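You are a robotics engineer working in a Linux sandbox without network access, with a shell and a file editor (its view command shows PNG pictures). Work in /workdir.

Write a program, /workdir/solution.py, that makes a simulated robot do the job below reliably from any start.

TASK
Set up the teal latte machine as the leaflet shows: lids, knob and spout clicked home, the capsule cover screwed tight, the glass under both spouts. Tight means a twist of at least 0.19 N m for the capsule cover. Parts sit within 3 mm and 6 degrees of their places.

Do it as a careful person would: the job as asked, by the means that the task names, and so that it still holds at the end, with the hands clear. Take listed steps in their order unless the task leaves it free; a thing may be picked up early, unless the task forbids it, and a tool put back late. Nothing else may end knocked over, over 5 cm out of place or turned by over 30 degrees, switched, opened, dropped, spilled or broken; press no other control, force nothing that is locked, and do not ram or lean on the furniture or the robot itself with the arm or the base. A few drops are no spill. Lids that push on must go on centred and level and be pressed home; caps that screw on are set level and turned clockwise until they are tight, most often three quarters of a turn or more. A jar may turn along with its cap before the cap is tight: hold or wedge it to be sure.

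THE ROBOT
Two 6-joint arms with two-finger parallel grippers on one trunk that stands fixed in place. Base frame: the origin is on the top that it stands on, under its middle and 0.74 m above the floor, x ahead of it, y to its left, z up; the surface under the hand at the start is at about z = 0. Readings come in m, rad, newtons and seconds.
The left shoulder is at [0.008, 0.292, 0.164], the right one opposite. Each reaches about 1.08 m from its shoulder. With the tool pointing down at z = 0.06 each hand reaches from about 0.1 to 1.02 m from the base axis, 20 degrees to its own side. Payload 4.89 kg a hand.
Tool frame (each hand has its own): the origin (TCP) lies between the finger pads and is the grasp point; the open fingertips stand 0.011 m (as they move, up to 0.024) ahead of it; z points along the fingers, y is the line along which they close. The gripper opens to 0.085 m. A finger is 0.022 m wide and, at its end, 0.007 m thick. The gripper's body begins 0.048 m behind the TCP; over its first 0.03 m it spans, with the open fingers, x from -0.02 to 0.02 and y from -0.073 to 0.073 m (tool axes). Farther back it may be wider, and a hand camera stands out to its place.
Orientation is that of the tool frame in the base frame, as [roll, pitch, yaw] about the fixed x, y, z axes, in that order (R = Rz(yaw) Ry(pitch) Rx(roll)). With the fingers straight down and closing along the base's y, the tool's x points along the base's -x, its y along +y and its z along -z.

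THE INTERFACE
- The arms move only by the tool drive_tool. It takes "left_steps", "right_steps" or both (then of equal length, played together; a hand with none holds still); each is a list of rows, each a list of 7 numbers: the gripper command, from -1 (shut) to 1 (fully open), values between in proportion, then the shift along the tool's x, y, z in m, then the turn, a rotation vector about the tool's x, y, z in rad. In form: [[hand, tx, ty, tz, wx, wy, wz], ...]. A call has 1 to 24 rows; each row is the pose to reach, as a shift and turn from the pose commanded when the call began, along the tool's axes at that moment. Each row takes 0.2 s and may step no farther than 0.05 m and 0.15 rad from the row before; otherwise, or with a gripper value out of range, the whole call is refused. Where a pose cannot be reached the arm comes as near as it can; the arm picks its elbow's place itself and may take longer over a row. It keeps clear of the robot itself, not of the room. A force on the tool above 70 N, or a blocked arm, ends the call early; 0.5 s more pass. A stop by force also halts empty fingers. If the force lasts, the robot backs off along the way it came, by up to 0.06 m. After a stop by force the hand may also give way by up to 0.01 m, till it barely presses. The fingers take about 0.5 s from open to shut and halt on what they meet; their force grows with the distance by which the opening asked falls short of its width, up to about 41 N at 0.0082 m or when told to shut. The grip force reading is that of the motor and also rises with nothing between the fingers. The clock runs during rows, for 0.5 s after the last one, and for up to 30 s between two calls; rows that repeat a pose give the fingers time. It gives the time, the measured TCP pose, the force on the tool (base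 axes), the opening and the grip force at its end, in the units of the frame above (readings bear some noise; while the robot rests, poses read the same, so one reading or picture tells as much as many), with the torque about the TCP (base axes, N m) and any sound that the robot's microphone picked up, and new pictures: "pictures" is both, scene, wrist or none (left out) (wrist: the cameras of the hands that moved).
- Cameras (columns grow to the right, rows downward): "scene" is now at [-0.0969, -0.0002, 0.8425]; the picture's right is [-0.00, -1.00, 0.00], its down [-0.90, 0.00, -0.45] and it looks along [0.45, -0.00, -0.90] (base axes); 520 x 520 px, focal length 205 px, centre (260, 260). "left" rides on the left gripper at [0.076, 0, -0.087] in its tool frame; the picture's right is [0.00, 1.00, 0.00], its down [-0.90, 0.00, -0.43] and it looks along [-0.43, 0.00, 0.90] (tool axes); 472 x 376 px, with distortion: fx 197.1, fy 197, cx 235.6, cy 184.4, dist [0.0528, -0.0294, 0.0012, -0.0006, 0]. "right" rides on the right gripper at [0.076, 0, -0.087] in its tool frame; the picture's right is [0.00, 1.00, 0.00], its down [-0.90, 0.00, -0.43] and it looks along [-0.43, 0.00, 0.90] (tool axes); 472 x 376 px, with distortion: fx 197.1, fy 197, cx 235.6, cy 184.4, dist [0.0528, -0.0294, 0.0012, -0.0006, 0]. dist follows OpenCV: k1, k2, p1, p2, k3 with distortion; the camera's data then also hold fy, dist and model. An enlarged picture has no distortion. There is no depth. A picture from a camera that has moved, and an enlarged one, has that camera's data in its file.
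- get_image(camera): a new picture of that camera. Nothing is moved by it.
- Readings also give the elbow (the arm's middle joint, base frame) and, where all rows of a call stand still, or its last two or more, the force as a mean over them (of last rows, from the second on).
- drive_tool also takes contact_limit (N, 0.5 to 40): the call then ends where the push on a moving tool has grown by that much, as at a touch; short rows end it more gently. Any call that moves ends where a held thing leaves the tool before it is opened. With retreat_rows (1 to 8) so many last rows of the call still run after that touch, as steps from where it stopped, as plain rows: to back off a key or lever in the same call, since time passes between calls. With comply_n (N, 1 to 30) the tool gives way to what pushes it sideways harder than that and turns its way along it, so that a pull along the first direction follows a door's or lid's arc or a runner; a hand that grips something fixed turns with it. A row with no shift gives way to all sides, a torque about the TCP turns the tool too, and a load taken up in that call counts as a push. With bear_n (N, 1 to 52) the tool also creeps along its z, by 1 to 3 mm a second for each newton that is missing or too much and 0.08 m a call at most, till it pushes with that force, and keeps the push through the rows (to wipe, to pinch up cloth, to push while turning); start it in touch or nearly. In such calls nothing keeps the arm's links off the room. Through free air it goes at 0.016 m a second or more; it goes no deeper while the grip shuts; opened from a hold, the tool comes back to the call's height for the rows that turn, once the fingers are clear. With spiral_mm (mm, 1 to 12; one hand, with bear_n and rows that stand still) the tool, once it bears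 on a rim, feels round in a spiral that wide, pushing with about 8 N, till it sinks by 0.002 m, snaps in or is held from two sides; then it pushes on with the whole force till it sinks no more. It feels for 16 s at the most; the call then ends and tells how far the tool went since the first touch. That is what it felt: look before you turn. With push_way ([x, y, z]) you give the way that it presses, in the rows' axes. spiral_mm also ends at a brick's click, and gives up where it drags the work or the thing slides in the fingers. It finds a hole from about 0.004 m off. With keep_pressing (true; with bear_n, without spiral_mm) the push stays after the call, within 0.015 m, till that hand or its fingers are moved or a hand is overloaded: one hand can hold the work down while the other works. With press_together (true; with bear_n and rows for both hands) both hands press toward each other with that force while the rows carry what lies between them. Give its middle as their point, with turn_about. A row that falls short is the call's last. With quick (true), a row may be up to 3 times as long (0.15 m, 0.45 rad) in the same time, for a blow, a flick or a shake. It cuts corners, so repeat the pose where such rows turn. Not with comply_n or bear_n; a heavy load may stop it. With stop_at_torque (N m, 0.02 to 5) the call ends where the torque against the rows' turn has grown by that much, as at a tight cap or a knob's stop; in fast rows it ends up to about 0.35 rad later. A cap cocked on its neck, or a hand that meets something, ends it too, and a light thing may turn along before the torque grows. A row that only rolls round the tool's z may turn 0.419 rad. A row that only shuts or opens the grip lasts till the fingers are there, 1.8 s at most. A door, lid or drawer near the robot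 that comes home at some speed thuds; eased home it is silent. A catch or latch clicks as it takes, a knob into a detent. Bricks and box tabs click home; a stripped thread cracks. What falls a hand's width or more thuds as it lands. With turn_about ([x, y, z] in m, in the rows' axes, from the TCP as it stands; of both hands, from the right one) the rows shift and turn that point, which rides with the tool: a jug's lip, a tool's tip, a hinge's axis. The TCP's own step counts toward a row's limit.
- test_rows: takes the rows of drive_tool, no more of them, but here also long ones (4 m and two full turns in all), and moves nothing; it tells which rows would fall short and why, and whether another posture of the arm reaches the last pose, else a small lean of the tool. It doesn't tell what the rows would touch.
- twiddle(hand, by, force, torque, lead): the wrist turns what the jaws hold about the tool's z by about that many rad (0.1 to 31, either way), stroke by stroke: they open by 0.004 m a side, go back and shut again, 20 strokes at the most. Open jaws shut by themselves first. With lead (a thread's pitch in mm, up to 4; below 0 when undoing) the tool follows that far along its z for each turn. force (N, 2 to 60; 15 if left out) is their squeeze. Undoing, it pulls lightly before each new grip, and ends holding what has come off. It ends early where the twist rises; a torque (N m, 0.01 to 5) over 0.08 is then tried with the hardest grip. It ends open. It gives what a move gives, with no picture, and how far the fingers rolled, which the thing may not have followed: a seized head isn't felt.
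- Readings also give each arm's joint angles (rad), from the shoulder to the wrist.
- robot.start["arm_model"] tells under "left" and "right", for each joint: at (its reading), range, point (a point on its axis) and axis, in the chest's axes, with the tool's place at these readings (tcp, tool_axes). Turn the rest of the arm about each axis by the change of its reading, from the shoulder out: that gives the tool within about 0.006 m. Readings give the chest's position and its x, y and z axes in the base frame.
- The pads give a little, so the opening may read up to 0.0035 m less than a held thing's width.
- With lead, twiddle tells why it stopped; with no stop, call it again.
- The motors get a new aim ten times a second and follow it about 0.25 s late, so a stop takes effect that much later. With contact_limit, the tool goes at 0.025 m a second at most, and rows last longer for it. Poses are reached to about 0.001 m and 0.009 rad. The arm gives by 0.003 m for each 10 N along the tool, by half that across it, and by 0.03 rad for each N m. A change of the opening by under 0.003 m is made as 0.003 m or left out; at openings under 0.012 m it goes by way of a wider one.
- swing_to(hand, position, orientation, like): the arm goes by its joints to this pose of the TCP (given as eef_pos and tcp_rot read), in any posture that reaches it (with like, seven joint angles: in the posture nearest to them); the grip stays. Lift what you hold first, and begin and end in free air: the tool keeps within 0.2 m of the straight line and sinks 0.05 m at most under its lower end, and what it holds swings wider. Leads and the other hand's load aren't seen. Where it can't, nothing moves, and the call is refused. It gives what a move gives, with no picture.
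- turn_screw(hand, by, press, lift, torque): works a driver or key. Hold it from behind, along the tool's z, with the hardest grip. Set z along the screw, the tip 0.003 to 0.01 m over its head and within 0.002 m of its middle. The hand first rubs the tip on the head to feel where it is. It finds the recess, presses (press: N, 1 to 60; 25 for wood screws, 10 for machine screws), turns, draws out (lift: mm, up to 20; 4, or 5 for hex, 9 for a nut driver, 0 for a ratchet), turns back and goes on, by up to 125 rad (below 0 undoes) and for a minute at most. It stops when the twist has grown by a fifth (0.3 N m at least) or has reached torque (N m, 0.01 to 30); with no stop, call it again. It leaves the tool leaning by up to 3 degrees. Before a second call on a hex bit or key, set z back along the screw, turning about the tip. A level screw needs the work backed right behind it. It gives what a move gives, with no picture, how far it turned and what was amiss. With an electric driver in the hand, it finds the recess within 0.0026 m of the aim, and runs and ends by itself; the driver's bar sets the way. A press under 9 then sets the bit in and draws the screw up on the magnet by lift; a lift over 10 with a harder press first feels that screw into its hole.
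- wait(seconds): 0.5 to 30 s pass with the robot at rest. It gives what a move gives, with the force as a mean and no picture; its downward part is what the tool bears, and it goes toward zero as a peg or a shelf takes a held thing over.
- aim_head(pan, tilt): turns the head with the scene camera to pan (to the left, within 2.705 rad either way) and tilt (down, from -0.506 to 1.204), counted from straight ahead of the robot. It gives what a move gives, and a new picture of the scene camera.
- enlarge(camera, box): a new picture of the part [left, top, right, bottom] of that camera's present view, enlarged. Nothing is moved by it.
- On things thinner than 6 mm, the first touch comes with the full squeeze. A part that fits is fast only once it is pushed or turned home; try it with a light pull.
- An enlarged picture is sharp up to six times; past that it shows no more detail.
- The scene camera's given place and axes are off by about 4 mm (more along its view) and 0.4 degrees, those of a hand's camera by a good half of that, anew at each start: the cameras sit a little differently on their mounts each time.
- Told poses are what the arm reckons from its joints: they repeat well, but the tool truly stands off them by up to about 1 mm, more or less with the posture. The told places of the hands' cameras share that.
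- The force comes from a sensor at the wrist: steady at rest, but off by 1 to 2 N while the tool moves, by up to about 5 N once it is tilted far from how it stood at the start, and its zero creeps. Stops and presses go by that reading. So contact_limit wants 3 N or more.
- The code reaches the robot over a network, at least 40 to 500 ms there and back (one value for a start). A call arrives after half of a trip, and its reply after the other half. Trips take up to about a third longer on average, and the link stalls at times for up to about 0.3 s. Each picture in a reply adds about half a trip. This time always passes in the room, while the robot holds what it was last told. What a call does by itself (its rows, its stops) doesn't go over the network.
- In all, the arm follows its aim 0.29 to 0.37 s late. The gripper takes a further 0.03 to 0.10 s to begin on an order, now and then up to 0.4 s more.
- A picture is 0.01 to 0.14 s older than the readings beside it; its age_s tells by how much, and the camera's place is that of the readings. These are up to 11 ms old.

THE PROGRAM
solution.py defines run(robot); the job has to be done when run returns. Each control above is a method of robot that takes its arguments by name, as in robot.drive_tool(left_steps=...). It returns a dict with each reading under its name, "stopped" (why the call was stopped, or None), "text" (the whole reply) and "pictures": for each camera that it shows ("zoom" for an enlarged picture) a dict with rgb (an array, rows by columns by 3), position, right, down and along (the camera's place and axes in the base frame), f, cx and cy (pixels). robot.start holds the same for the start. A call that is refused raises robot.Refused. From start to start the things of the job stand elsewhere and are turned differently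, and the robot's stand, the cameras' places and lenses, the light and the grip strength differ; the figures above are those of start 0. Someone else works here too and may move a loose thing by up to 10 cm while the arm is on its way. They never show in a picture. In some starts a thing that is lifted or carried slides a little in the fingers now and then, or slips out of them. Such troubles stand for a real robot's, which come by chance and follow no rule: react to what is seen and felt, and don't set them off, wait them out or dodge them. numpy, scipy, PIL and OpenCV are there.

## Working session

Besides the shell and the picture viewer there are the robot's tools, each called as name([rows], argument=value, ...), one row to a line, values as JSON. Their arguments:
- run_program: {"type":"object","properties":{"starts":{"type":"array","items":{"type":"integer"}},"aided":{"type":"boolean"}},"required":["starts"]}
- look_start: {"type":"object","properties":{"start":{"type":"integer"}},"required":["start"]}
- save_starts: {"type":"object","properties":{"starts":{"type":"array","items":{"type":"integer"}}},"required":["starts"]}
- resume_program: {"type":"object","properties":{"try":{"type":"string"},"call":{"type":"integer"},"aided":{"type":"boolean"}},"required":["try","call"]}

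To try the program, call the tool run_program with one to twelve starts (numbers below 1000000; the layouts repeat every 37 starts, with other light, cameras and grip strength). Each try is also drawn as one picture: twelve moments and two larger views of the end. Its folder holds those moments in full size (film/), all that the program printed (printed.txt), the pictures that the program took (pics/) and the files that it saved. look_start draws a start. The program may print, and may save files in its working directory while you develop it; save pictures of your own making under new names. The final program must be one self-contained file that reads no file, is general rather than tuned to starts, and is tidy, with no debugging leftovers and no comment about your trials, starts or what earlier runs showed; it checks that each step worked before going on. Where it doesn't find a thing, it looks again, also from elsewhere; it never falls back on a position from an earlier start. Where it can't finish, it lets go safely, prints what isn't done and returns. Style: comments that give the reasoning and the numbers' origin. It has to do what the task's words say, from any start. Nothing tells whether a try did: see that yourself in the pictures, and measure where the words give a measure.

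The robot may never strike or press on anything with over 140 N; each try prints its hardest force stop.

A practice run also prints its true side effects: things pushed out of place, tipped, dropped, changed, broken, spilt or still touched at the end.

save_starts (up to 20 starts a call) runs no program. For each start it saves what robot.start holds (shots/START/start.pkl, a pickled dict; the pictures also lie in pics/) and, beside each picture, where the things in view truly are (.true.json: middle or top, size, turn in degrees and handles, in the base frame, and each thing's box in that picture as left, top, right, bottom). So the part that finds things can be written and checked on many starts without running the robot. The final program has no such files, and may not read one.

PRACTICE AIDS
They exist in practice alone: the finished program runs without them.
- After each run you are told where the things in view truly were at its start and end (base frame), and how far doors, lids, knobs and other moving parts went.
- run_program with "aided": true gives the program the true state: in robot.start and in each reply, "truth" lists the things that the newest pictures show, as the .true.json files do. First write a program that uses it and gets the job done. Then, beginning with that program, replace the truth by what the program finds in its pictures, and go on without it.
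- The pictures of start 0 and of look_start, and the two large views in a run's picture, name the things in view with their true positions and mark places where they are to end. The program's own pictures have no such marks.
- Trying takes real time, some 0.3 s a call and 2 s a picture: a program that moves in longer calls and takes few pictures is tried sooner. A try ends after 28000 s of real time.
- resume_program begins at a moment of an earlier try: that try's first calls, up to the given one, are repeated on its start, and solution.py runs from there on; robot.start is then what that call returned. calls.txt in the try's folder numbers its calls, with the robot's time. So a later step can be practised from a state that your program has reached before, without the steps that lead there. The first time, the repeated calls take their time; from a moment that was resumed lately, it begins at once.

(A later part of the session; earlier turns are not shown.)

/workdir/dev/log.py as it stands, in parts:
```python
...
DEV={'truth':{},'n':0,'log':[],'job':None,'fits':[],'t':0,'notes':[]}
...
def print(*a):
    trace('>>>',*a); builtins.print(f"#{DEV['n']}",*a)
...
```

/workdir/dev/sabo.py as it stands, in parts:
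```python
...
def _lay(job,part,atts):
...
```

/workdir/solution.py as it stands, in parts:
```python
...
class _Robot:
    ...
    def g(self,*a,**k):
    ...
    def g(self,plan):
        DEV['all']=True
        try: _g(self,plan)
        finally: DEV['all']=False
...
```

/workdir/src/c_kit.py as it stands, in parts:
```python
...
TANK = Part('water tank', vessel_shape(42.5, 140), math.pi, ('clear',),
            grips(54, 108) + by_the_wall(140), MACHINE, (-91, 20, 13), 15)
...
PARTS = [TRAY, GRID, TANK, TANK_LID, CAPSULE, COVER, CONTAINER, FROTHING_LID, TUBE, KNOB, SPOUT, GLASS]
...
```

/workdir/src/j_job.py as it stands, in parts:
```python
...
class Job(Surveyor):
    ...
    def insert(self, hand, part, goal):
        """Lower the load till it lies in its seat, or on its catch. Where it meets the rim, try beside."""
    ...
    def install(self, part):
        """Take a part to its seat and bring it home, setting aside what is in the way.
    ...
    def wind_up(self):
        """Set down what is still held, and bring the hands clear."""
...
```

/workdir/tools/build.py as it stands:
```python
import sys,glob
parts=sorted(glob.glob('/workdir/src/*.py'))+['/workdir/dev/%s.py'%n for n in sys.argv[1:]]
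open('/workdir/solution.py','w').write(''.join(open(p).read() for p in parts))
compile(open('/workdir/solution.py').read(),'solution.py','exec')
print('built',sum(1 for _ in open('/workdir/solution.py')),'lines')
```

```bash
cd /workdir && cat > dev/cases4.py <<'E'

def _run(robot):
    PARTS.insert(0,PARTS.pop(2))
    job=Job(robot); DEV['spill']={}
    try: _lay(job,TANK,[(90,0,0)])
    except Trouble as trouble: print('while laying:',trouble); job.wind_up()
    try: job.install(TANK)
    except Trouble as trouble: print('Giving up',trouble)
    job.wind_up()
    print('seated',[p.name for p in job.seated])
E
python3 tools/build.py names log sabo cases4 && cat dev/log.py | head -80
```

```text
built 2888 lines

import pickle, traceback, os, builtins, time as _time
from PIL import Image as _Image
np.set_printoptions(precision=2,suppress=True,linewidth=200)
DEV={'truth':{},'n':0,'log':[],'job':None,'fits':[],'t':0,'notes':[]}
os.makedirs('fits',exist_ok=True)
_TR=open('trace.txt','w')
def trace(*a): builtins.print(*a,file=_TR,flush=True)
def print(*a):
    trace('>>>',*a); builtins.print(f"#{DEV['n']}",*a)
SHAPES={id(t.shape):t for t in TRUE_NAMES.values()}
class _Robot:
    def __init__(s,robot): s.robot=robot; s.start=robot.start; s.Refused=robot.Refused
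    def __getattr__(s,control):
        def f(**a):
            DEV['n']+=1; r=getattr(s.robot,control)(**a); DEV['last']=r; return r
        return f
_call=Cell.call
def _logged(self,control,**a):
    DEV['job']=self; DEV['last']=None
    try: return _call(self,control,**a)
    finally:
        if DEV['last']: _note(self,control,a,DEV['last'])
def _note(self,control,a,r):
    DEV['t']=r.get('time',DEV['t'])
    for t in r.get('truth') or []:
        o=DEV['truth'].get(t['name']); DEV['truth'][t['name']]=t
        th=TRUE_NAMES.get(t['name'])
        if o and th in self.places and th not in self.seated and DEV.get('stage')!='slide_tray' and norm(np.subtract(o['centre'],t['centre']))>.004 and norm(np.subtract(t['centre'][:2],self.places[th][:2,3]))>(.03 if th is SPOUT else .006): print(f"TRUTH MOVED {t['name']} {o['centre']} -> {t['centre']} tilt {t.get('tilt')}")
    if DEV.get('stage') in ('press','let_go','press_with_fingertips') and TUBE in self.seated and KNOB in self.seated and SPOUT not in self.seated:
        tp=true_places(DEV['truth'].values())
        if SPOUT in tp and FROTHING_LID in tp: trace(f"    #{DEV['n']} spoutyaw {DEV['stage']} {wrap(yaw_of(tp[SPOUT])-yaw_of(tp[FROTHING_LID]))/DEG:.0f}", 'fresh' if any(TRUE_NAMES.get(t['name']) is SPOUT for t in r.get('truth') or []) else 'stale')
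    extra=[l for l in r['text'].split('\n') if l and not l.startswith(('left_','right_','time','chest','head pan','left:','right:','zoom','scene','left joints allow','right joints allow'))]
    h=[x for x in self.hands if x.side+'_steps' in a or a.get('hand')==x.side]
    if h and (r['stopped'] or extra or control!='drive_tool' or DEV.get('all')):
        h=h[0]; txt=' | '.join(extra).replace('the force on the tool changed by as much as was asked; the commanded pose now lies on the row\'s line, as far along as the tool got','TOUCH')
        trace(f"    #{DEV['n']} t={r['time']:.0f} {control} {h.side} p={h.pose[:3,3]*1e3} F={h.force} M={np.array(r[h.side+'_moment'])} w={h.width*1e3:.1f} ff={r[h.side+'_finger_force']}", txt[:330])
    for k,p in r['pictures'].items():
        DEV['log'].append(dict(p,n=DEV['n'],kind=k,cam=a.get('camera'),truth=dict(DEV['truth']),seen=[t['name'] for t in r.get('truth') or []],stage=DEV.get('stage'),
            places={t.name:P.copy() for t,P in self.places.items()},seated=[t.name for t in self.seated],scene_mount=self.scene.mount.copy(),
            hunches=[(t.name,P.copy()) for t,P in self.hunches],dropped=[t.name for t in self.dropped],
            hands={x.side:dict(pose=x.pose.copy(),joints=x.joints.copy(),width=x.width,mount=x.camera.mount.copy(),on_carrier=x.camera.on_carrier,load=x.load and (x.load[0].name,x.load[1].copy())) for x in self.hands}))
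        DEV['log'][-1]['rgb']=cv2.imencode('.png',p['rgb'])[1]
Cell.call=_logged
def _vs(thing,T):
    tr=true_places(DEV['truth'].values()).get(thing)
    return '' if tr is None else f"vs truth {(T[:3,3]-tr[:3,3])*1e3} {wrap(yaw_of(T)-yaw_of(tr),thing.period or 1e-9)/DEG:.1f}"
def _save(v,shape,T,label):
    im=v.rgb.copy()
    for p in v.edges(shape,inv(v.pose)@T)[1]: cv2.circle(im,tuple(np.round(p*8).astype(int)),6,(255,0,0),-1,cv2.LINE_AA,3)
    cv2.putText(im,f"{DEV['n']} {label}",(3,14),0,.5,(255,255,0),1,cv2.LINE_AA)
    _Image.fromarray(im).save(f"fits/{DEV['n']:04d}_{label[:-5].replace(' ','_')}.jpg",quality=85)
_refit=refit
def refit(view,shape,pose,spread,*a,**k):
    new,met=_refit(view,shape,pose,spread,*a,**k)
    if not DEV.get('seeking') and DEV.get('stage') in ('measure_seat','calibrate'): DEV['fits'].append((view,shape,pose,new,met))
    return new,met
_seek=seek
def seek(view,shape,pose,*a,**k):
    DEV['seeking']=True
    try: new,met=_seek(view,shape,pose,*a,**k)
    finally: DEV['seeking']=False
    if DEV.get('stage') in ('measure','measure_load','check'): DEV['fits'].append((view,shape,pose,new,met))
    return new,met
_fit=fit
def fit(terms,spread,reaches,start=0.):
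    x,met=_fit(terms,spread,reaches,start)
    if spread is AS_A_WHOLE: trace(f"    #{DEV['n']} whole met {met:.2f} x {x/MM_DEG}")
    return x,met
_cands=candidates
def candidates(rests,views):
    t0=_time.process_time(); out=_cands(rests,views)
    trace(f"    #{DEV['n']} search {len(rests)} rests, {len(views)} views, {_time.process_time()-t0:.1f} s")
    for m,t,T in out[:16]:
        if m>.3: trace(f"        {m:.2f} {t.name} {T[:3,3]*1e3} lean {lean_of(T)/DEG:.0f} {_vs(t,T)}")
    return out
_ident=identify
def identify(view,things,hunch):
    m,t,T=out=_ident(view,things,hunch)
    trace(f"    #{DEV['n']} identify {hunch[0].name} -> {m:.2f} {t.name} {T[:3,3]*1e3} lean {lean_of(T)/DEG:.0f} {_vs(t,T)}")
```

run_program(starts=[3,6,9,1], aided=true)

```text
start 3: the program ran to its end; ended at 228 s after 128 calls; force stops 0; side effects: none; picture: runs/056_start3/film.png
truly, at the start (base frame, m): teal latte machine middle [0.373, 0.084, 0.092], turned -93.0 degrees; small drip tray middle [0.455, 0.301, 0.012], turned -48.0 degrees; drip grid middle [0.201, 0.177, 0.007], turned -137.0 degrees; tall water tank middle [0.545, 0.469, 0.07], turned 26.0 degrees; purple coffee capsule middle [0.085, 0.22, 0.013], turned 44.0 degrees; short milk container middle [0.518, -0.206, 0.048], turned -8.0 degrees; suction tube middle [0.259, -0.203, 0.069], turned -120.0 degrees; latte glass middle [0.378, 0.516, 0.038], turned -31.0 degrees; water tank lid middle [0.365, 0.409, 0.013], turned -94.0 degrees; capsule cover middle [0.313, 0.308, 0.023], turned 151.0 degrees; frothing lid middle [0.386, -0.233, 0.015], turned 95.0 degrees; froth knob middle [0.402, -0.15, 0.011], turned -21.0 degrees; milk spout middle [0.295, -0.141, 0.038], turned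 -120.0 degrees; leaflet middle [0.624, 0.08, 0.233], turned -90.0 degrees; drying block middle [0.282, -0.163, 0.018], turned -120.0 degrees; letter d middle [0.443, -0.396, 0.038], turned -90.0 degrees
truly, at the end (base frame, m): teal latte machine middle [0.373, 0.084, 0.092], turned -93.0 degrees; small drip tray middle [0.455, 0.301, 0.012], turned -48.0 degrees; drip grid middle [0.201, 0.177, 0.007], turned -137.0 degrees; tall water tank middle [0.397, 0.173, 0.082], turned -93.0 degrees; purple coffee capsule middle [0.085, 0.22, 0.013], turned 44.0 degrees; short milk container middle [0.518, -0.206, 0.048], turned -8.0 degrees; suction tube middle [0.259, -0.203, 0.069], turned -120.0 degrees; latte glass middle [0.378, 0.516, 0.038], turned -31.0 degrees; water tank lid middle [0.365, 0.409, 0.013], turned -94.0 degrees; capsule cover middle [0.313, 0.308, 0.023], turned 151.0 degrees; frothing lid middle [0.386, -0.233, 0.015], turned 95.0 degrees; froth knob middle [0.402, -0.15, 0.011], turned -21.0 degrees; milk spout middle [0.295, -0.141, 0.038], turned -120.0 degrees; leaflet middle [0.624, 0.08, 0.233], turned -90.0 degrees; letter h middle [0.387, -0.396, 0.038], turned -90.0 degrees; drying block middle [0.282, -0.163, 0.018], turned -120.0 degrees
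#54 cannot lay water tank (90, 0, 0)
#76 Trouble: the water tank has slipped out of the fingers.
#127 seated ['water tank']
off: 11
calls 128 time 228 cpu 59

start 6: the program ran to its end; ended at 285 s after 168 calls; force stops 0; side effects: none; picture: runs/056_start6/film.png
truly, at the start (base frame, m): teal latte machine middle [0.395, 0.083, 0.092], turned -90.0 degrees; small drip tray middle [0.231, 0.304, 0.012], turned 171.0 degrees; drip grid middle [0.216, 0.191, 0.007], turned -106.0 degrees; tall water tank middle [0.4, 0.317, 0.07], turned 168.0 degrees; purple coffee capsule middle [0.206, -0.183, 0.013], turned 61.0 degrees; short milk container middle [0.438, -0.155, 0.048], turned 18.0 degrees; suction tube middle [0.308, -0.223, 0.069], turned -81.0 degrees; latte glass middle [0.239, 0.1, 0.038], turned 100.0 degrees; water tank lid middle [0.476, 0.439, 0.013], turned 4.0 degrees; capsule cover middle [0.154, 0.083, 0.023], turned 56.0 degrees; frothing lid middle [0.156, -0.03, 0.015], turned 43.0 degrees; froth knob middle [0.376, -0.26, 0.011], turned 161.0 degrees; milk spout middle [0.297, -0.151, 0.038], turned -81.0 degrees; leaflet middle [0.624, 0.08, 0.233], turned -90.0 degrees; letter d middle [0.443, -0.396, 0.038], turned -90.0 degrees; letter h middle [0.387, -0.396, 0.038], turned -90.0 degrees
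truly, at the end (base frame, m): teal latte machine middle [0.395, 0.083, 0.092], turned -90.0 degrees; small drip tray middle [0.231, 0.304, 0.012], turned 171.0 degrees; drip grid middle [0.216, 0.191, 0.007], turned -106.0 degrees; tall water tank middle [0.415, 0.174, 0.082], turned 90.0 degrees; purple coffee capsule middle [0.206, -0.183, 0.013], turned 61.0 degrees; short milk container middle [0.438, -0.155, 0.048], turned 18.0 degrees; suction tube middle [0.308, -0.223, 0.069], turned -81.0 degrees; latte glass middle [0.239, 0.1, 0.038], turned 100.0 degrees; water tank lid middle [0.476, 0.439, 0.013], turned 4.0 degrees; capsule cover middle [0.154, 0.083, 0.023], turned 56.0 degrees; frothing lid middle [0.156, -0.03, 0.015], turned 43.0 degrees; froth knob middle [0.376, -0.26, 0.011], turned 161.0 degrees; milk spout middle [0.297, -0.151, 0.038], turned -81.0 degrees; leaflet middle [0.624, 0.08, 0.233], turned -90.0 degrees; letter d middle [0.443, -0.396, 0.038], turned -90.0 degrees; letter h middle [0.387, -0.396, 0.038], turned -90.0 degrees
#73 LAID water tank [0.321, 0.459, 0.027] 90
#167 seated ['water tank']
off: 11
calls 168 time 285 cpu 65

start 9: the program ran to its end; ended at 442 s after 179 calls; force stops 0; side effects: none; picture: runs/056_start9/film.png
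truly, at the start (base frame, m): teal latte machine middle [0.421, -0.066, 0.092], turned -90.0 degrees; small drip tray middle [0.142, 0.161, 0.012], turned -168.0 degrees; drip grid middle [0.252, -0.001, 0.007], turned -113.0 degrees; tall water tank middle [0.398, 0.177, 0.07], turned -93.0 degrees; purple coffee capsule middle [0.259, -0.126, 0.013], turned 157.0 degrees; short milk container middle [0.49, -0.362, 0.048], turned -57.0 degrees; suction tube middle [0.24, -0.307, 0.069], turned -106.0 degrees; latte glass middle [0.308, 0.164, 0.038], turned -48.0 degrees; water tank lid middle [0.533, 0.257, 0.013], turned 139.0 degrees; capsule cover middle [0.12, -0.108, 0.023], turned 82.0 degrees; frothing lid middle [0.355, -0.293, 0.015], turned 88.0 degrees; froth knob middle [0.141, -0.011, 0.011], turned -64.0 degrees; milk spout middle [0.26, -0.237, 0.038], turned -106.0 degrees; leaflet middle [0.624, -0.07, 0.233], turned -90.0 degrees; letter d middle [0.443, -0.546, 0.038], turned -90.0 degrees; letter e middle [0.443, -0.592, 0.038], turned -90.0 degrees
truly, at the end (base frame, m): teal latte machine middle [0.421, -0.066, 0.092], turned -90.0 degrees; small drip tray middle [0.142, 0.161, 0.012], turned -168.0 degrees; drip grid middle [0.252, -0.001, 0.007], turned -113.0 degrees; tall water tank middle [0.441, 0.025, 0.082], turned 90.0 degrees; purple coffee capsule middle [0.259, -0.126, 0.013], turned 157.0 degrees; short milk container middle [0.49, -0.362, 0.048], turned -57.0 degrees; suction tube middle [0.24, -0.307, 0.069], turned -106.0 degrees; latte glass middle [0.308, 0.164, 0.038], turned -48.0 degrees; water tank lid middle [0.533, 0.257, 0.013], turned 139.0 degrees; capsule cover middle [0.12, -0.108, 0.023], turned 82.0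 degrees; frothing lid middle [0.355, -0.293, 0.015], turned 88.0 degrees; froth knob middle [0.141, -0.011, 0.011], turned -64.0 degrees; milk spout middle [0.26, -0.237, 0.038], turned -106.0 degrees; leaflet middle [0.624, -0.07, 0.233], turned -90.0 degrees; drying block middle [0.253, -0.262, 0.018], turned -106.0 degrees; letter d middle [0.443, -0.546, 0.038], turned -90.0 degrees
#61 while laying: the water tank has slipped out of the fingers
#85 Trouble: the water tank has slipped out of the fingers.
#126 Trouble: the water tank has slipped out of the fingers.
#178 seated ['water tank']
off: 11
calls 179 time 441 cpu 81

start 1: the program ran to its end; ended at 336 s after 176 calls; force stops 0; side effects: none; picture: runs/056_start1/film.png
truly, at the start (base frame, m): teal latte machine middle [0.397, -0.015, 0.092], turned -91.0 degrees; small drip tray middle [0.4, 0.21, 0.012], turned 13.0 degrees; drip grid middle [0.138, 0.123, 0.007], turned -12.0 degrees; tall water tank middle [0.337, 0.421, 0.07], turned 115.0 degrees; purple coffee capsule middle [0.449, -0.221, 0.013], turned -43.0 degrees; short milk container middle [0.242, -0.334, 0.048], turned -25.0 degrees; suction tube middle [0.342, -0.299, 0.069], turned -86.0 degrees; latte glass middle [0.223, 0.138, 0.038], turned 163.0 degrees; water tank lid middle [0.509, 0.303, 0.013], turned -126.0 degrees; capsule cover middle [0.265, 0.239, 0.023], turned 126.0 degrees; frothing lid middle [0.221, -0.078, 0.015], turned -42.0 degrees; froth knob middle [0.344, -0.417, 0.011], turned -25.0 degrees; milk spout middle [0.337, -0.227, 0.038], turned -86.0 degrees; leaflet middle [0.624, -0.02, 0.233], turned -90.0 degrees; drying block middle [0.339, -0.252, 0.018], turned -86.0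 degrees; letter d middle [0.443, -0.496, 0.038], turned -90.0 degrees
truly, at the end (base frame, m): teal latte machine middle [0.397, -0.015, 0.092], turned -91.0 degrees; small drip tray middle [0.4, 0.21, 0.012], turned 13.0 degrees; drip grid middle [0.138, 0.123, 0.007], turned -12.0 degrees; tall water tank middle [0.417, 0.076, 0.082], turned 89.0 degrees; purple coffee capsule middle [0.449, -0.221, 0.013], turned -43.0 degrees; short milk container middle [0.242, -0.334, 0.048], turned -25.0 degrees; suction tube middle [0.342, -0.299, 0.069], turned -86.0 degrees; latte glass middle [0.223, 0.138, 0.038], turned 163.0 degrees; water tank lid middle [0.509, 0.303, 0.013], turned -126.0 degrees; capsule cover middle [0.265, 0.239, 0.023], turned 126.0 degrees; frothing lid middle [0.221, -0.078, 0.015], turned -42.0 degrees; froth knob middle [0.344, -0.417, 0.011], turned -25.0 degrees; milk spout middle [0.337, -0.227, 0.038], turned -86.0 degrees; drying block middle [0.339, -0.252, 0.018], turned -86.0 degrees; leaflet middle [0.624, -0.02, 0.233], turned -90.0 degrees; letter h middle [0.387, -0.496, 0.038], turned -90.0 degrees
#70 LAID water tank [0.379, 0.44, 0.027] 90
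#89 Trouble: the water tank lies otherwise than it seemed.
#175 seated ['water tank']
off: 11
calls 176 time 336 cpu 86
```

```bash
cd /workdir && grep -v "^        " runs/056_start9/trace.txt | cut -c1-260 | sed -n '1,200p' | grep -v "whole met" | tail -110
```

```text
    #70 review scene drying block met 0.70 moved 0.4 
    #71 review left glass met 0.92 moved 0.3 
    #72 review scene drip tray met 0.72 moved 2.3 
    #73 review right milk container met 0.75 moved 0.5 
    #75 identify water tank -> 0.59 water tank [387.61 444.06  27.  ] lean 90 vs truth [ 2.61 70.06 27.  ] 0.5
    #76 identify water tank -> 0.65 water tank [387.83 444.33  27.  ] lean 90 vs truth [ 2.83 70.33 27.  ] 0.4
#76 t=170 == detour water tank
#76 t=170 == righting water tank
#76 t=170 == take water tank [left cost 2.7 tilt 45 w 85 BENCH]
    #79 identify water tank -> 0.76 water tank [387.24 443.93  27.  ] lean 90 vs truth [ 2.24 69.93 27.  ] 0.2
    #79 measure water tank met 0.87 moved [-0.58 -0.4  -0.93] [-0.09 -0.2   0.01] vs truth [ 2.25 69.93 26.07] 0.2
    #79 measure water tank met 0.87 moved [-2.81 -0.67 -0.71] [ 0.09 -2.33 -0.  ] vs truth [ -4.49 -69.91  26.29] 0.2
    #79 measure water tank met 0.87 moved [ 2.89 -0.83 -0.93] [-0.09 -2.33  0.  ] vs truth [ 2.24 69.93 26.07] 0.2
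    #79 measure water tank met 0.51 moved [19.32  5.68  0.25] [ 0.   -0.01 -1.53] vs truth [ 63.99 -26.89 140.25] -89.5
    #79 measure water tank met 0.57 moved [-9.07 -0.9   0.08] [ 3.96  0.   -0.01] vs truth [-13.17 -95.12  42.58] -13.2
    #79 measure water tank met 0.50 moved [-9.08  2.67  0.13] [2.55 0.   0.  ] vs truth [ 22.26 -42.4   42.63] -16.4
    #79 measure water tank met 0.87 moved [-0.58 -0.4  -0.93] [-0.09 -0.2   0.01] vs truth [ 2.25 69.93 26.07] 0.2
    #82 measure water tank met 0.88 moved [0.11 0.4  0.27] [-0.08 -0.19 -0.02] vs truth [ 2.36 70.33 27.27] 0.0
#84 t=208 == lose water tank 
>>> Trouble: the water tank has slipped out of the fingers.
#85 t=213 == back_off
    #87 review right machine met 0.68 moved 0.4 
    #88 review right frothing lid met 0.92 moved 0.5 
    #89 review scene capsule cover met 0.87 moved 0.4 
    #90 review scene drip grid met 0.78 moved 0.2 
    #91 review scene froth knob met 0.77 moved 0.3 
    #92 review right capsule met 0.80 moved 0.7 
    #93 review scene drying block met 0.69 moved 0.4 
    #94 review scene glass met 0.80 moved 4.4 
    #95 review scene drip tray met 0.72 moved 2.2 
    #96 review right milk container met 0.76 moved 0.5 
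    #98 identify water tank -> 0.45 water tank [352.35 388.45  27.  ] lean 90 vs truth [-35.65  36.45  27.  ] 89.3
#98 t=216 == go_and_see left water tank  
    #101 identify water tank -> 0.66 water tank [401.92 419.5   27.  ] lean 90 vs truth [13.92 67.5  27.  ] -0.7
    #102 identify water tank -> 0.65 water tank [401.71 419.33  27.  ] lean 90 vs truth [13.71 67.33 27.  ] -0.6
#102 t=237 == detour water tank
#102 t=237 == righting water tank
#102 t=237 == take water tank [left cost 6.4 tilt 45 w 85 BENCH]
    #106 identify water tank -> 0.75 water tank [401.19 420.18  27.  ] lean 90 vs truth [13.19 68.18 27.  ] -0.4
    #106 measure water tank met 0.85 moved [-0.53  0.85 -0.85] [-0.09  0.25 -0.  ] vs truth [13.19 68.18 26.15] -0.4
    #106 measure water tank met 0.85 moved [-0.47  0.51 -0.86] [-0.09  0.87 -0.  ] vs truth [13.19 68.18 26.14] -0.4
    #106 measure water tank met 0.85 moved [ 1.6   0.04 -0.63] [ 0.09  0.87 -0.  ] vs truth [-16.82 -68.56  26.37] -0.4
    #106 measure water tank met 0.65 moved [-19.2   -7.12   0.16] [-0.74  0.   -0.  ] vs truth [-64.17  77.29  42.66] -64.6
    #106 measure water tank met 0.66 moved [-16.29   1.63   0.4 ] [-0.75 -0.    0.  ] vs truth [-92.75 -54.54  42.9 ] -63.6
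    #106 measure water tank met 0.56 moved [2.78 3.82 0.17] [ 0.    0.   -6.39] vs truth [ 12.9  -42.48 140.17] -0.3
    #106 measure water tank met 0.85 moved [-0.53  0.85 -0.85] [-0.09  0.25 -0.  ] vs truth [13.19 68.18 26.15] -0.4
    #109 measure water tank met 0.87 moved [-0.12  0.27  0.48] [-0.06 -0.26  0.01] vs truth [14.07 68.45 27.48] 0.4
    #112 measure_load water tank met 0.83 moved [0.49 0.05 0.21] [-0.11 -0.22 -0.4 ] vs truth [14.93 67.49 26.67] -0.3
    #113 review right machine met 0.68 moved 0.4 
    #114 review right frothing lid met 0.92 moved 0.5 
    #115 review scene capsule cover met 0.87 moved 0.4 
    #116 review scene drip grid met 0.78 moved 0.2 
    #117 review scene froth knob met 0.77 moved 0.3 
    #118 review right capsule met 0.80 moved 0.7 
    #119 review scene drying block met 0.69 moved 0.4 
    #120 review scene glass met 0.84 moved 4.6 
    #121 review scene drip tray met 0.72 moved 2.2 
    #122 review right milk container met 0.75 moved 0.6 
#123 t=270 == hand_on water tank [left cost 6.4 tilt 45 w 85 BENCH] 
#123 t=270 == set_down left 
#125 t=284 == lose water tank 
>>> Trouble: the water tank has slipped out of the fingers.
#126 t=289 == back_off
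    #128 review right machine met 0.68 moved 0.4 
    #129 review right frothing lid met 0.90 moved 0.5 
    #130 review scene capsule cover met 0.87 moved 0.4 
    #131 review scene tank lid met 0.78 moved 2.9 
    #132 review scene drip grid met 0.78 moved 0.2 
    #133 review scene froth knob met 0.80 moved 0.3 
    #134 review right capsule met 0.80 moved 0.7 
    #135 review scene drying block met 0.70 moved 0.4 
    #136 review scene glass met 0.82 moved 4.4 
    #137 review scene drip tray met 0.72 moved 2.3 
    #138 review right milk container met 0.75 moved 0.6 
#139 t=293 == go_and_see left water tank  
    #141 identify water tank -> 0.79 water tank [363.9  402.77   0.  ] lean 0 vs truth [-1.1  -0.23  0.  ] -0.3
#141 t=307 == take water tank [right cost 5.1 tilt -30 w 54]
    #145 measure water tank met 0.85 moved [ 2.35  0.13 -1.14] [-0.01  0.    0.31] vs truth [ 1.25 -0.09 -1.14] 0.0
    #148 measure water tank met 0.88 moved [-0.01  0.04 -0.49] [-0.02  0.02  0.05] vs truth [ 1.22 -0.06 -0.49] 0.0
    #153 measure_load water tank met 0.85 moved [-0.   -0.1  -0.61] [-0.24  0.05 -0.02] vs truth [1.49 0.62 0.32] -0.0
    #154 review left machine met 0.72 moved 2.8 
    #155 review left capsule cover met 0.82 moved 4.3 
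    #156 review left tank lid met 0.90 moved 0.7 
    #157 review left drip grid met 0.97 moved 3.7 
    #158 review left froth knob met 0.91 moved 3.1 
    #159 review left capsule met 0.63 moved 3.4 
    #160 review left glass met 0.91 moved 2.3 
    #161 review left drip tray met 0.73 moved 2.8 
#162 t=368 == hand_on water tank [right cost 5.1 tilt -30 w 54] 
#162 t=368 == put water tank [right cost 4.3 tilt -30 w 54]
    #167 measure_load water tank met 0.89 moved [ 0.29 -0.08  0.05] [0.14 0.05 0.13] vs truth [ 0.21  0.37 -0.28] 0.5
    water tank: load - goal [-0.01 -0.03 -2.18] F=[-0.6  0.6 -0.4]
#176 t=423 == finish right water tank 
    #177 check water tank met 0.91 moved [-0.11 -0.68 -1.98] [-0.03 -0.23 -0.16] vs truth [-0.13 -0.58 -0.37] 0.1
#177 t=423 == wind_up
#177 t=423 == back_off
#177 t=423 == back_off
>>> seated ['water tank']
final water tank [-0.  0. -1.] 0.0
final drip tray [-230. -234.   -8.] -78.0
final drip grid [ -68. -124.  -26.] -23.0
final tank lid [-232.   92. -147.] 49.0
final capsule [  57.  -187.2 -175. ] 0.0
final capsule cover [  39.  -326.2 -175. ] 0.0
final milk container [201. 114. -13.] 33.0
final frothing lid [ 132.  -21. -102.] 178.0
final suction tube [ 132. -140.  -15.] -0.0
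final froth knob [-164. -239. -132.] -0.0
final milk spout [ 125.79 -109.82  -95.72] -16.0
final glass [-233.  -67.  -40.] -0.0
```

View /workdir/runs/056_start9/film.png

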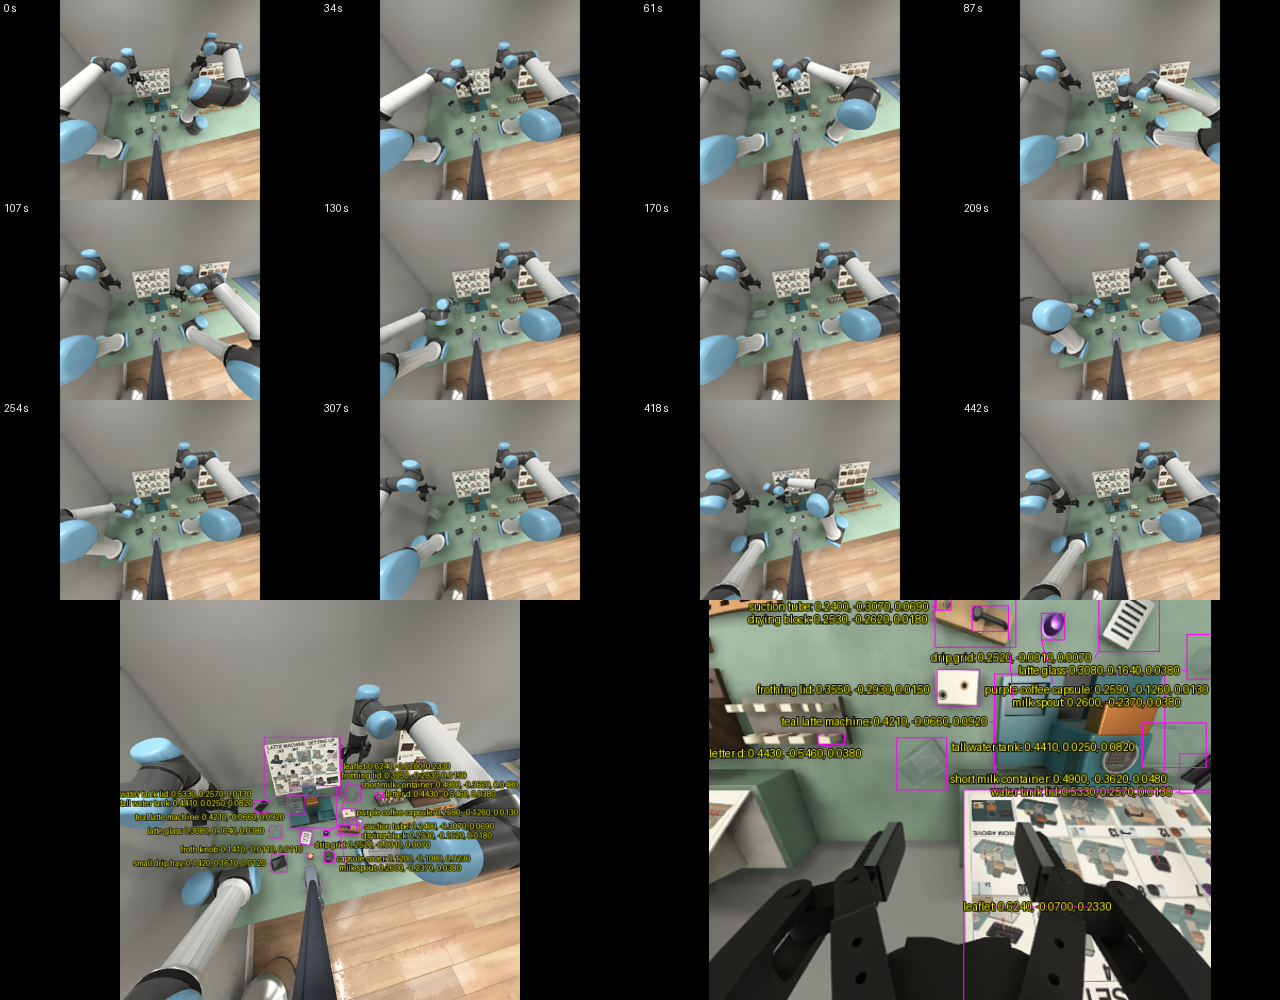

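```bash
cd /workdir && python3 tools/build.py && awk 'length>120' solution.py | wc -l; python3 -m pyflakes solution.py 2>&1 | head; grep -n -i -E "start [0-9]|trial|earlier run|truth|debug|TODO|open\(|pickle|DEV" solution.py | head -20; python3 - <<'E'
import importlib.util
s=importlib.util.spec_from_file_location('s','/workdir/solution.py'); m=importlib.util.module_from_spec(s)
import sys; sys.modules['s']=m; s.loader.exec_module(m)
for p in m.PARTS: print(p.name, sorted({round(g.width*1e3,1) for g in p.grips}), sorted({round(g.width*1e3,1) for g in p.fallen_grips}))
E
sed -n 1,40p solution.py; diff solution.py data/solution_052.py
```

```text
built 2658 lines
0
python3.13: No module named pyflakes
drip tray [56.0, 74.0] [56.0, 74.0]
drip grid [56.0, 74.0] [56.0, 74.0]
water tank [2.5, 54.0] [54.0, 85.0]
tank lid [12.0, 43.0] [55.0, 78.6]
capsule [26.5, 27.0] [26.5, 36.6]
capsule cover [55.0] [46.0, 55.0]
milk container [54.0, 75.0] [54.0, 75.0]
frothing lid [55.0, 76.0] [55.0, 76.0]
suction tube [16.0] [8.6, 16.0]
froth knob [28.0] [22.0, 28.0]
milk spout [16.0] [8.0, 15.8, 30.0]
glass [52.5] [48.0, 52.5, 76.0]
"""Set up the latte machine, part by part in the leaflet's order.

Each thing has a model of its edges, which is fitted to the pictures; the machine also serves to calibrate the cameras.
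A planner picks the hand, the grip and a free way, and sets a part aside where it has to be taken otherwise. Load and
seat are measured from the same place, the part is lowered by touch and pressed or screwed home, and a last picture
confirms it. What has slipped or has been moved is searched for and taken anew.
"""
import copy
import functools
import itertools
import math
import re
from collections import Counter, namedtuple
from dataclasses import dataclass

import cv2
import numpy as np
from scipy.spatial.transform import Rotation

MM = 1e-3
DEG = math.pi / 180
UP = np.array([0., 0., 1.])
# Turns a shift in mm and a rotation vector in degrees into m and rad.
MM_DEG = np.repeat([MM, DEG], 3)


# ------------------------------------------------------------------ poses
# A pose is a 4 x 4 matrix; lengths are in m, angles in rad.

def shift(x=0., y=0., z=0.):
    T = np.eye(4)
    T[:3, 3] = x, y, z
    return T


def turn(x=0., y=0., z=0.):
    """The pose that turns by this rotation vector."""
    T = np.eye(4)
    T[:3, :3] = cv2.Rodrigues(np.array([x, y, z], float))[0]
    return T
531,533c531
< # On a long wall the tank is as wide as the open jaws, which just slide over its rounded edges.
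< TANK.may_fall(FLAT_SIDES, slanted(54, 115, tilts=(45, 90)) + slanted(54, 25, tilts=(90, 135, 180))
<               + slanted(85, 115, (90,), (45, 90)) + slanted(85, 70, (90,), (90,)) + slanted(85, 25, (90,), (90, 135)))
---
> TANK.may_fall(FLAT_SIDES, slanted(54, 115, tilts=(45, 90)) + slanted(54, 25, tilts=(135, 180)))
1039,1044c1037,1039
<     search, spot, guesses = Search(view), middle_of(*hunch)[:3, 3], []
<     for thing, rest, yaws in rests:
<         # From afar, either end of a tank that lies looks like one that stands.
<         reach = .075 if thing is TANK and fallen(rest) else .02
<         guesses += [(rough, thing, pose) for rough, pose in search.guesses(thing, rest, yaws, spot, reach)]
<     guesses.sort(key=lambda guess: -guess[0])
---
>     search, spot = Search(view), middle_of(*hunch)[:3, 3]
>     guesses = sorted(((rough, thing, pose) for thing, rest, yaws in rests
>                       for rough, pose in search.guesses(thing, rest, yaws, spot)), key=lambda guess: -guess[0])
1099c1094
<     Seen aslant, that band is up to 7 mm wide. A long wall also has the mark MAX, 9 to 22 mm from the mouth.
---
>     Seen aslant, that band is up to 7 mm wide.
1101a1097
>     wall = [[(*(up + side * up[::-1]) * half, z) for side in np.linspace(-.7, .7, 40)] for z in np.arange(2.5, 9) * MM]
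1103,1113c1099,1102
<     def upper_wall(pose, share, heights):
<         """Its brightness at these heights (mm), over this share of its width."""
<         across = [(up + side * up[::-1]) * half for side in np.linspace(-share, share, 40)]
<         points = [[(x, y, z * MM) for x, y in across] for z in heights]
<         pixels = np.clip(view.project(apply(pose, points)), 0, view.size - 1)
<         return cv2.remap(view.tints(.8, 8)[..., 0], np.float32(pixels), None, cv2.INTER_LINEAR)
< 
<     def like_a_floor(pose):
<         band = upper_wall(pose, .7, np.arange(2.5, 9))
<         ink = cv2.morphologyEx(upper_wall(pose, .35, np.arange(9, 26, .7)), cv2.MORPH_BLACKHAT, np.ones((7, 7)))
<         return np.median(band[2:] - band[:-2], axis=1).max() - 3 * abs(up[1]) * ink.mean()
---
>     def band(pose):
>         pixels = np.float32(view.project(apply(pose, wall)))
>         light = cv2.remap(view.tints(.8, 8), pixels, None, cv2.INTER_LINEAR)[..., 0]
>         return np.median(light[2:] - light[:-2], axis=1).max()
1116c1105
<     return other if norm(up) == 1 and like_a_floor(other) > like_a_floor(pose) + .015 else pose
---
>     return other if norm(up) == 1 and band(other) > band(pose) + .015 else pose
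1802,1804c1791,1792
<             # Jaws that can't open any wider might draw the part out of its seat again.
<             takes = [(hand, grip) for hand, grip in takes if hand in hands and grip.tilt <= steepest
<                      and (any_view or grip.seen_from_above) and grip.width < .08]
---
>             takes = [(hand, grip) for hand, grip in takes
>                      if hand in hands and grip.tilt <= steepest and (any_view or grip.seen_from_above)]
```

```bash
cd /workdir && cat src/i_look.py; cat tools/verify.py; head -c 1200 data/ends_052.txt
```

```text
# -------------------------------------------------------------- surveying

# A square of the bench, to be searched in one picture, and the places of such squares.
PATCH = Thing('patch', Shape().mark(110, 110, 0, 10).mark(55, 55, 0, 10))
PATCHES = [shift(x, y) for x in (.1, .3, .5) for y in (-.42, -.22, -.02, .18, .36, .54)]
# From this merit on, a guess is worth a close look.
HUNCH = .33


class Surveyor(Planner):
    """Finds the things: the scene camera gives hunches, which a hand's camera confirms."""

    def __init__(self, robot):
        super().__init__(robot)
        self.ready = False
        self.unfound = set()
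        # Where a fallen part has been looked for from several sides.
        self.dug = []

    def idle(self, hand, rests):
        """Bring an arm into one of these rests; if need be, the other arm makes way first."""
        other = self.other(hand)
        for aside in [other.joints, *self.rests(other)[:5]]:
            if self.gets_to(other, [aside]) and self.gets_to(hand, rests):
                return
        raise Trouble(f'no free way for the {hand.side} hand')

    def retire(self, *hands):
        for hand in hands:
            self.idle(hand, self.rests(hand)[:6])

    # --- looking

    def middle_view(self):
        """The scene camera's view of the middle of the bench, up to the leaflet's height."""
        return self.look(None, [(x, y, z) for x, z in ((.2, 0), (.72, .38)) for y in (-.3, .32)], 0)

    def tiles(self):
        """The scene camera's view of the whole bench, in six pictures that overlap."""
        return [self.look(None, [(x + a, y + b, 0) for a in (-.17, .17) for b in (-.19, .19)], 0)
                for x in (.15, .45) for y in (-.34, .02, .38)]

    def glance(self, thing, pose, hands, margin):
        """A picture of a thing by the first of these cameras that has it in sight as it stands; or None."""
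        for hand in hands:
            view = self.outlook(hand)
            sight = view.pose[:3, 3] - pose[:3, 3]
            # At six times, a hand's camera has 1.8 pixels to the millimetre at 0.65 m.
            near = hand is None or norm(sight) < min(.65, 1.5 * sight[2])
            if near and visible(view, thing.shape, pose) > (.6 if thing in (MACHINE, LEAFLET) else .9):
                return self.look(hand, apply(pose, thing.shape.hull), margin)
        return None

    def eye_at(self, hand, point, distance, heading, slant):
        """The tool pose from which the hand's camera looks at this point, this far off the vertical.

        The point is put 15 degrees above the picture's middle, where the fingers don't hide it.
        """
        sight = unit(hand.camera.on_carrier[:3, :3] @ (0, -math.tan(15 * DEG), 1))
        tool = turn(z=heading) @ turn(y=math.pi - slant + math.asin(-sight[0]))
        return shift(*point) @ tool @ shift(*-(hand.camera.on_carrier[:3, 3] + distance * sight))

    def go_and_see(self, hand, thing, pose, margin, headings=np.arange(8) * 45 * DEG, distance=.38):
        """A picture of a thing from the place that shows most of it for the least way; or None."""
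        self.retire(self.other(hand))
        points = apply(pose, thing.shape.hull)
        # Seen from 24 degrees off the vertical, both the top and the sides of a thing show well.
        slants, headings = np.transpose(list(itertools.product(np.array([24, 12, 36]) * DEG, headings)))
        joints = hand.solve([self.eye_at(hand, (points.min(0) + points.max(0)) / 2, distance, heading, slant)
                             for slant, heading in zip(slants, headings)])
        free = self.space(hand).gaps(joints, hand.width, hand.load) > .025
        ways = np.abs(joints - hand.joints) @ (1, 1, 1, .5, .5, .3) + 4 * np.abs(slants - 24 * DEG)
        merits = {k: visible(self.outlook(hand, joints[k]), thing.shape, pose) - .02 * ways[k]
                  for k in np.flatnonzero(free)}
        best = [joints[k] for k in sorted(merits, key=merits.get, reverse=True)[:3] if merits[k] > .2]
        return self.look(hand, points, margin) if self.gets_to(hand, best) else None

    def handiest(self, pose):
        """The hands, a free and near one first."""
        return sorted(self.hands, key=lambda hand: (bool(hand.load), norm(hand.foot - pose[:3, 3])))

    def look_round(self, hand, thing, pose, margin):
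        """Pictures of a thing from three sides, the machine's front among them, as far as the hand gets there."""
        headings = yaw_of(self.places[MACHINE]) + (90 - hand.mirror[1] * np.array([0, -80, 80])) * DEG
        return list(filter(None, (self.go_and_see(hand, thing, pose, margin, heading + np.array([0, -.3, .3]), .33)
                                  for heading in headings)))

    def close_look(self, thing, pose, margin, closer=False):
        """A picture of a thing by a hand's camera; or None."""
        hands = self.handiest(pose)
        views = (self.go_and_see(hand, thing, pose, margin, distance=.28 if closer else .38) for hand in hands)
        return not closer and self.glance(thing, pose, hands, margin) or next(filter(None, views), None)

    # --- the cameras' mounts

    def calibrate(self, hand):
        """Find how the hand's camera really sits, from views of the machine from three sides."""
        machine = self.places[MACHINE]
        views = self.look_round(hand, MACHINE, machine, .02)
        if len(views) < 2:
            raise Trouble(f'the {hand.side} hand finds no way round the machine')
        spread = np.r_[(10, 10, .3, .03, .03, 1) * MM_DEG, (3.5, 3.5, 3.5, .25, .25, .25) * MM_DEG]
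        # The machine may be 20 mm off and the camera 10 mm, as far as from one edge to the next. Each picture
        # by itself shows the sum of both errors; the camera's share turns with the hand, which tells them apart.
        shares, sums, starts = [], [], [np.zeros(12)]
        for view in views:
            found, _ = seek(view, MACHINE.shape, machine, (GUESSED, spread[:6]), machine, 0)
            shares.append(np.c_[(inv(view.told) @ machine)[:2, :2], -np.eye(2)])
            sums.append((inv(view.pose) @ found - inv(view.told) @ machine)[:2, 3])
            starts.append(np.r_[(inv(machine) @ found)[:3, 3], np.zeros(9)])
        for some in (views, *itertools.combinations(views, 2)):
            share, total = (np.concatenate([rows[views.index(view)] for view in some]) for rows in (shares, sums))
            starts.append(np.eye(12)[:, [0, 1, 6, 7]] @ np.linalg.lstsq(share, total, rcond=None)[0])
        terms = [(view, MACHINE.shape, lambda x, view=view: inv(view.told @ nudge(x[6:])) @ machine @ nudge(x[:6]))
                 for view in views]
        x, met = max((fit(terms, spread, (7, 5, 3, 2, 1.2, .8, .8), start) for start in starts),
                     key=lambda result: result[1])
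        if met < SEEN:
            raise Trouble(f'the {hand.side} camera does not show the machine where it was found')
        hand.camera.mount[:] = x[6:]
        self.places[MACHINE] = machine @ nudge(x[:6])

    def get_bearings(self):
        """Find the machine and the leaflet, and by the machine how the three cameras sit."""
        for thing in (MACHINE, LEAFLET, ROOM):
            self.places.pop(thing, None)
        views = [self.middle_view()]
        for hand in (*self.hands, None):
            for worth, thing, pose in candidates(self.attitudes([MACHINE, LEAFLET]), views):
                if worth > FOUND and vacant(thing, pose, self.places):
                    self.places.setdefault(thing, pose)
            if MACHINE in self.places and LEAFLET in self.places:
                break
            if hand is None:
                raise Trouble('the machine and its leaflet are not both in sight')
            self.retire(hand)
            views = [self.middle_view(), self.look(hand, [(.2, -.5, 0), (.2, .5, 0), (.7, 0, .4)], 0)]
        self.places[ROOM] = self.places[LEAFLET] = find_leaflet(views[0], self.places[LEAFLET])
        # The hunches keep the shoulders off the tall things while the hands go round the machine.
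        self.hunches = []
        self.suspect(self.tiles())
        guessed = self.places[MACHINE]
        for hand in self.hands:
            self.calibrate(hand)
        self.retire(*self.hands)
        view, machine = self.middle_view(), self.places[MACHINE]
        # The scene camera's error shifts all things about alike.
        error = shift(*machine[:3, 3] - guessed[:3, 3])
        self.hunches = [(thing, error @ pose) for thing, pose in self.hunches]
        start = np.r_[(inv(view.told) @ error @ view.pose)[:3, 3], view.mount[3:]]
        terms = [(view, MACHINE.shape, lambda x: inv(view.told @ nudge(x)) @ machine)]
        # The base has edges only 4 mm apart, so the fit is also begun a little to each side.
        spread = (4, 4, 6, .4, .4, .4) * MM_DEG
        mount, met = max((fit(terms, spread, (5, 5, 3, 2, 1.2, 1), start + side * step)
                          for step in np.diag(spread)[:3] for side in (-1, 0, 1)), key=lambda result: result[1])
        if met < SEEN:
            raise Trouble('the scene camera does not show the machine where the hands saw it')
        self.scene.mount[:] = mount
        # The room goes by the first picture, now with the camera's true pose: the leaflet may have been moved since.
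        self.places[ROOM] = self.places[LEAFLET] = find_leaflet(views[0], error @ self.places[LEAFLET])
        self.ready = True

    # --- keeping track

    def suspect(self, views):
        self.hunches += [(thing, pose) for worth, thing, pose in candidates(self.attitudes(self.missing()), views)
                         if worth > HUNCH]

    def review(self):
        """Someone else works here too: see that what stands loose, and is in sight, has stayed where it was."""
        for thing, pose in without(self.places, BENCH, MAST, LEAFLET, ROOM).items():
            view = on_bench(thing, pose) and self.glance(thing, pose, [*self.hands, None], .015)
            if view:
                found, met, _ = judge([view], thing, pose)
                if met < .4 or norm(found[:3, 3] - pose[:3, 3]) > 5 * MM:
                    self.lose(thing, pose)
        if view := self.glance(LEAFLET, self.places[LEAFLET], [None], .1):
            self.places[LEAFLET] = find_leaflet(view, self.places[LEAFLET])

    def follow_hunches(self):
        """Take a close look at each hunch, a closer one where that leaves a doubt, and keep what they show."""
        while hunches := self.open_hunches():
            hunch = thing, pose = hunches[0]
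            for closer in (False, True):
                worth, view = 0, self.close_look(*hunch, .04, closer)
                if view:
                    view.places = without(self.with_seated({**self.places, hunch[0]: hunch[1]}), hunch[0])
                    worth, thing, pose = identify(view, self.attitudes(self.missing()), hunch)
                aside = norm((middle_of(thing, pose) - middle_of(*hunch))[:2, 3]) > .015
                if aside or not HUNCH < worth <= FOUND:
                    break
            self.tried.append(hunch)
            # A part that has fallen next to something and fits none of its attitudes well may be held up by it.
            if thing in self.dropped and worth < .55 and self.dig_out(thing, pose if worth > HUNCH else hunch[1]):
                continue
            # Far from the picture's middle, only a very good fit is taken without a second look.
            if worth > (.7 if aside else self.convincing(thing, pose)):
                self.places[thing] = pose
                self.with_seated(self.places)
            elif aside and worth > HUNCH:
                self.hunches.insert(0, (thing, pose))

    def convincing(self, thing, pose, heaped=False):
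        """The merit from which a fit is believed.

        With many attitudes to choose from, a fallen thing fits much else by up to 0.6. So until a whole search has
        failed, more is asked of it where it is heaped, or farther from where it fell than things slide or roll.
        """
        if thing not in self.dropped or self.failures[thing]:
            return FOUND
        far = norm((pose - self.last_seen[thing])[:2, 3]) > .25
        return .62 if far else .56 if heaped else FOUND

    def dig_out(self, part, pose):
        """Look from several sides for a part that may lean or lie on something here. Tells whether it was found."""
        middle, others = middle_of(part, pose)[:3, 3], self.with_seated(without(self.places, BENCH))
        if (part not in PARTS or MACHINE not in others or clearance(apply(pose, part.shape.hull), others).min() > .03
                or any(norm(middle - spot) < .035 for spot in self.dug)):
            return False
        self.dug.append(middle)
        views = []
        for hand in self.handiest(pose):
            views += self.look_round(hand, part, pose, .06) if len(views) < 2 else []
        for view in views:
            view.places = others
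        worth, pose = rummage(views, part, pose) if len(views) > 1 else (0, pose)
        if worth > self.convincing(part, pose, heaped=True):
            self.places[part] = pose
        return part in self.places

    def survey(self, part):
        """Know where everything is. What has been searched for in vain is searched for again when its turn comes."""
        if not self.ready:
            self.get_bearings()
        self.review()
        self.follow_hunches()
        sought = set(self.missing()) - self.unfound | {MACHINE, part}
        patches = sorted(PATCHES, key=lambda patch: min(norm(patch[:3, 3] - point) for point in self.trail))
        for patch in [None] + patches:
            if not sought & set(self.missing()):
                break
            if patch is None:
                self.retire(*[hand for hand in self.hands if not hand.load])
            self.suspect([self.middle_view(), *self.tiles()] if patch is None
                         else list(filter(None, [self.close_look(PATCH, patch, .03)])))
            self.follow_hunches()
            # What lies on the machine's base doesn't stand out in the pictures of the bench.
            for x, y in (*itertools.product((-.095, .095), (-.045, .045)), (0, -.045)) if patch is None else ():
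                if part in self.dropped and part in self.missing() and MACHINE in self.places:
                    self.dig_out(part, self.places[MACHINE] @ shift(x, y, .028))
        self.hunches, self.tried, self.dug, self.unfound = [], [], [], set(self.missing())
        for thing in {MACHINE, part} & self.unfound:
            # Next time it is also looked for lying down.
            self.dropped.add(thing)
            self.failures[thing] += 1
            raise Trouble(f'the {thing.name} is nowhere to be seen')
import sys,math,numpy as np
# rows: start | machine x y yaw | name x y z yaw ...
SEAT=dict(tray=(3,-45,20,180),grid=(3,-45,33,180),tank=(-91,20,82.5,180),cont=(95,-45,60,180),tube=(109,-41,83,0),glass=(3,-46,78,0),
 tlid=(-91,20,159,180),cover=(3,25.2,198,0),flid=(95,-45,116,360),knob=(109,-41,142,0),spout=(45,-58,134,360))
for line in open(sys.argv[1]):
    s,m,*ps=line.split('|'); mx,my,ma=map(float,m.split()); c,n=math.cos(math.radians(ma)),math.sin(math.radians(ma)); out=[]
    for name,p in zip(SEAT,ps):
        if not p.strip(): continue
        x,y,z,a=map(float,p.split()); u,v=c*(x-mx)+n*(y-my),-n*(x-mx)+c*(y-my); S=SEAT[name]
        out.append((math.dist((u,v,z),S[:3]),name,abs((a-ma+S[3]/2)%S[3]-S[3]/2) if S[3] else 0))
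    print(s,'worst',[(round(d,1),k) for d,k,_ in sorted(out)[::-1][:3]],'worst turn',max(o[2] for o in out))
1184|373 -61 -94|328 -60 20 -94|328 -60 33 -94|399 28 82 -94|322 -151 60 86|325 -165 83 0|326 -59 78 0|399 28 159 -94|398 -65 198 0|322 -151 116 -94|325 -165 142 0|313 -100 134 -95
1187|373 84 -93|328 84 20 -93|327 84 33 -93|398 173 82 -93|323 -8 60 87|327 -22 83 0|326 84 78 0|398 173 159 86|398 80 198 0|323 -8 116 -93|327 -22 142 0|313 43 134 -94
1190|394 83 -90|349 81 20 89|348 81 33 -90|415 174 82 89|349 -11 60 90|353 -24 83 0|347 81 78 0|415 174 159 -91|419 80 198 0|349 -11 116 -90|353 -25 142 0|337 40 134 -91
1193|421 -66 -90|376 -69 20 90|376 -69 33 -90|440 24 82 -90|376 -162 60 -90|380 -176 83 0|374 -69 78 0|440 24 159 90|446 -69 198 0|376 -162 116 -90|380 -176 142 0|363 -111 134 -90
1196|364 97 -94|319 98 20 86|320 98 33 -94|392 187 82 -94|313 7 60 86|316 -7 83 0|319 98 78 0|392 187 159 -94|389 93 198 0|313 7 116 -94|316 -8 142 0|304 58 134 -94
1199|351 128 -91|306 125 20 -91|305 126 33 -91|372 219 82 -91|304 34 60 -91|308 20 83 0|304 125 78 0|372 219 159 -91|376 125 198 0|304 34 116 -91|308 20 142 0|293 84 134 -94
1203|409 -57 -85|365 -64 20 -85|365 -64 33 -85|423 35 82 -85|373 -155 60 -86|378 -168 83 0|364 -63 78 0|423 35 159 94|435 -58 198 0|373 -155 116 -86|378 -169 142
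```

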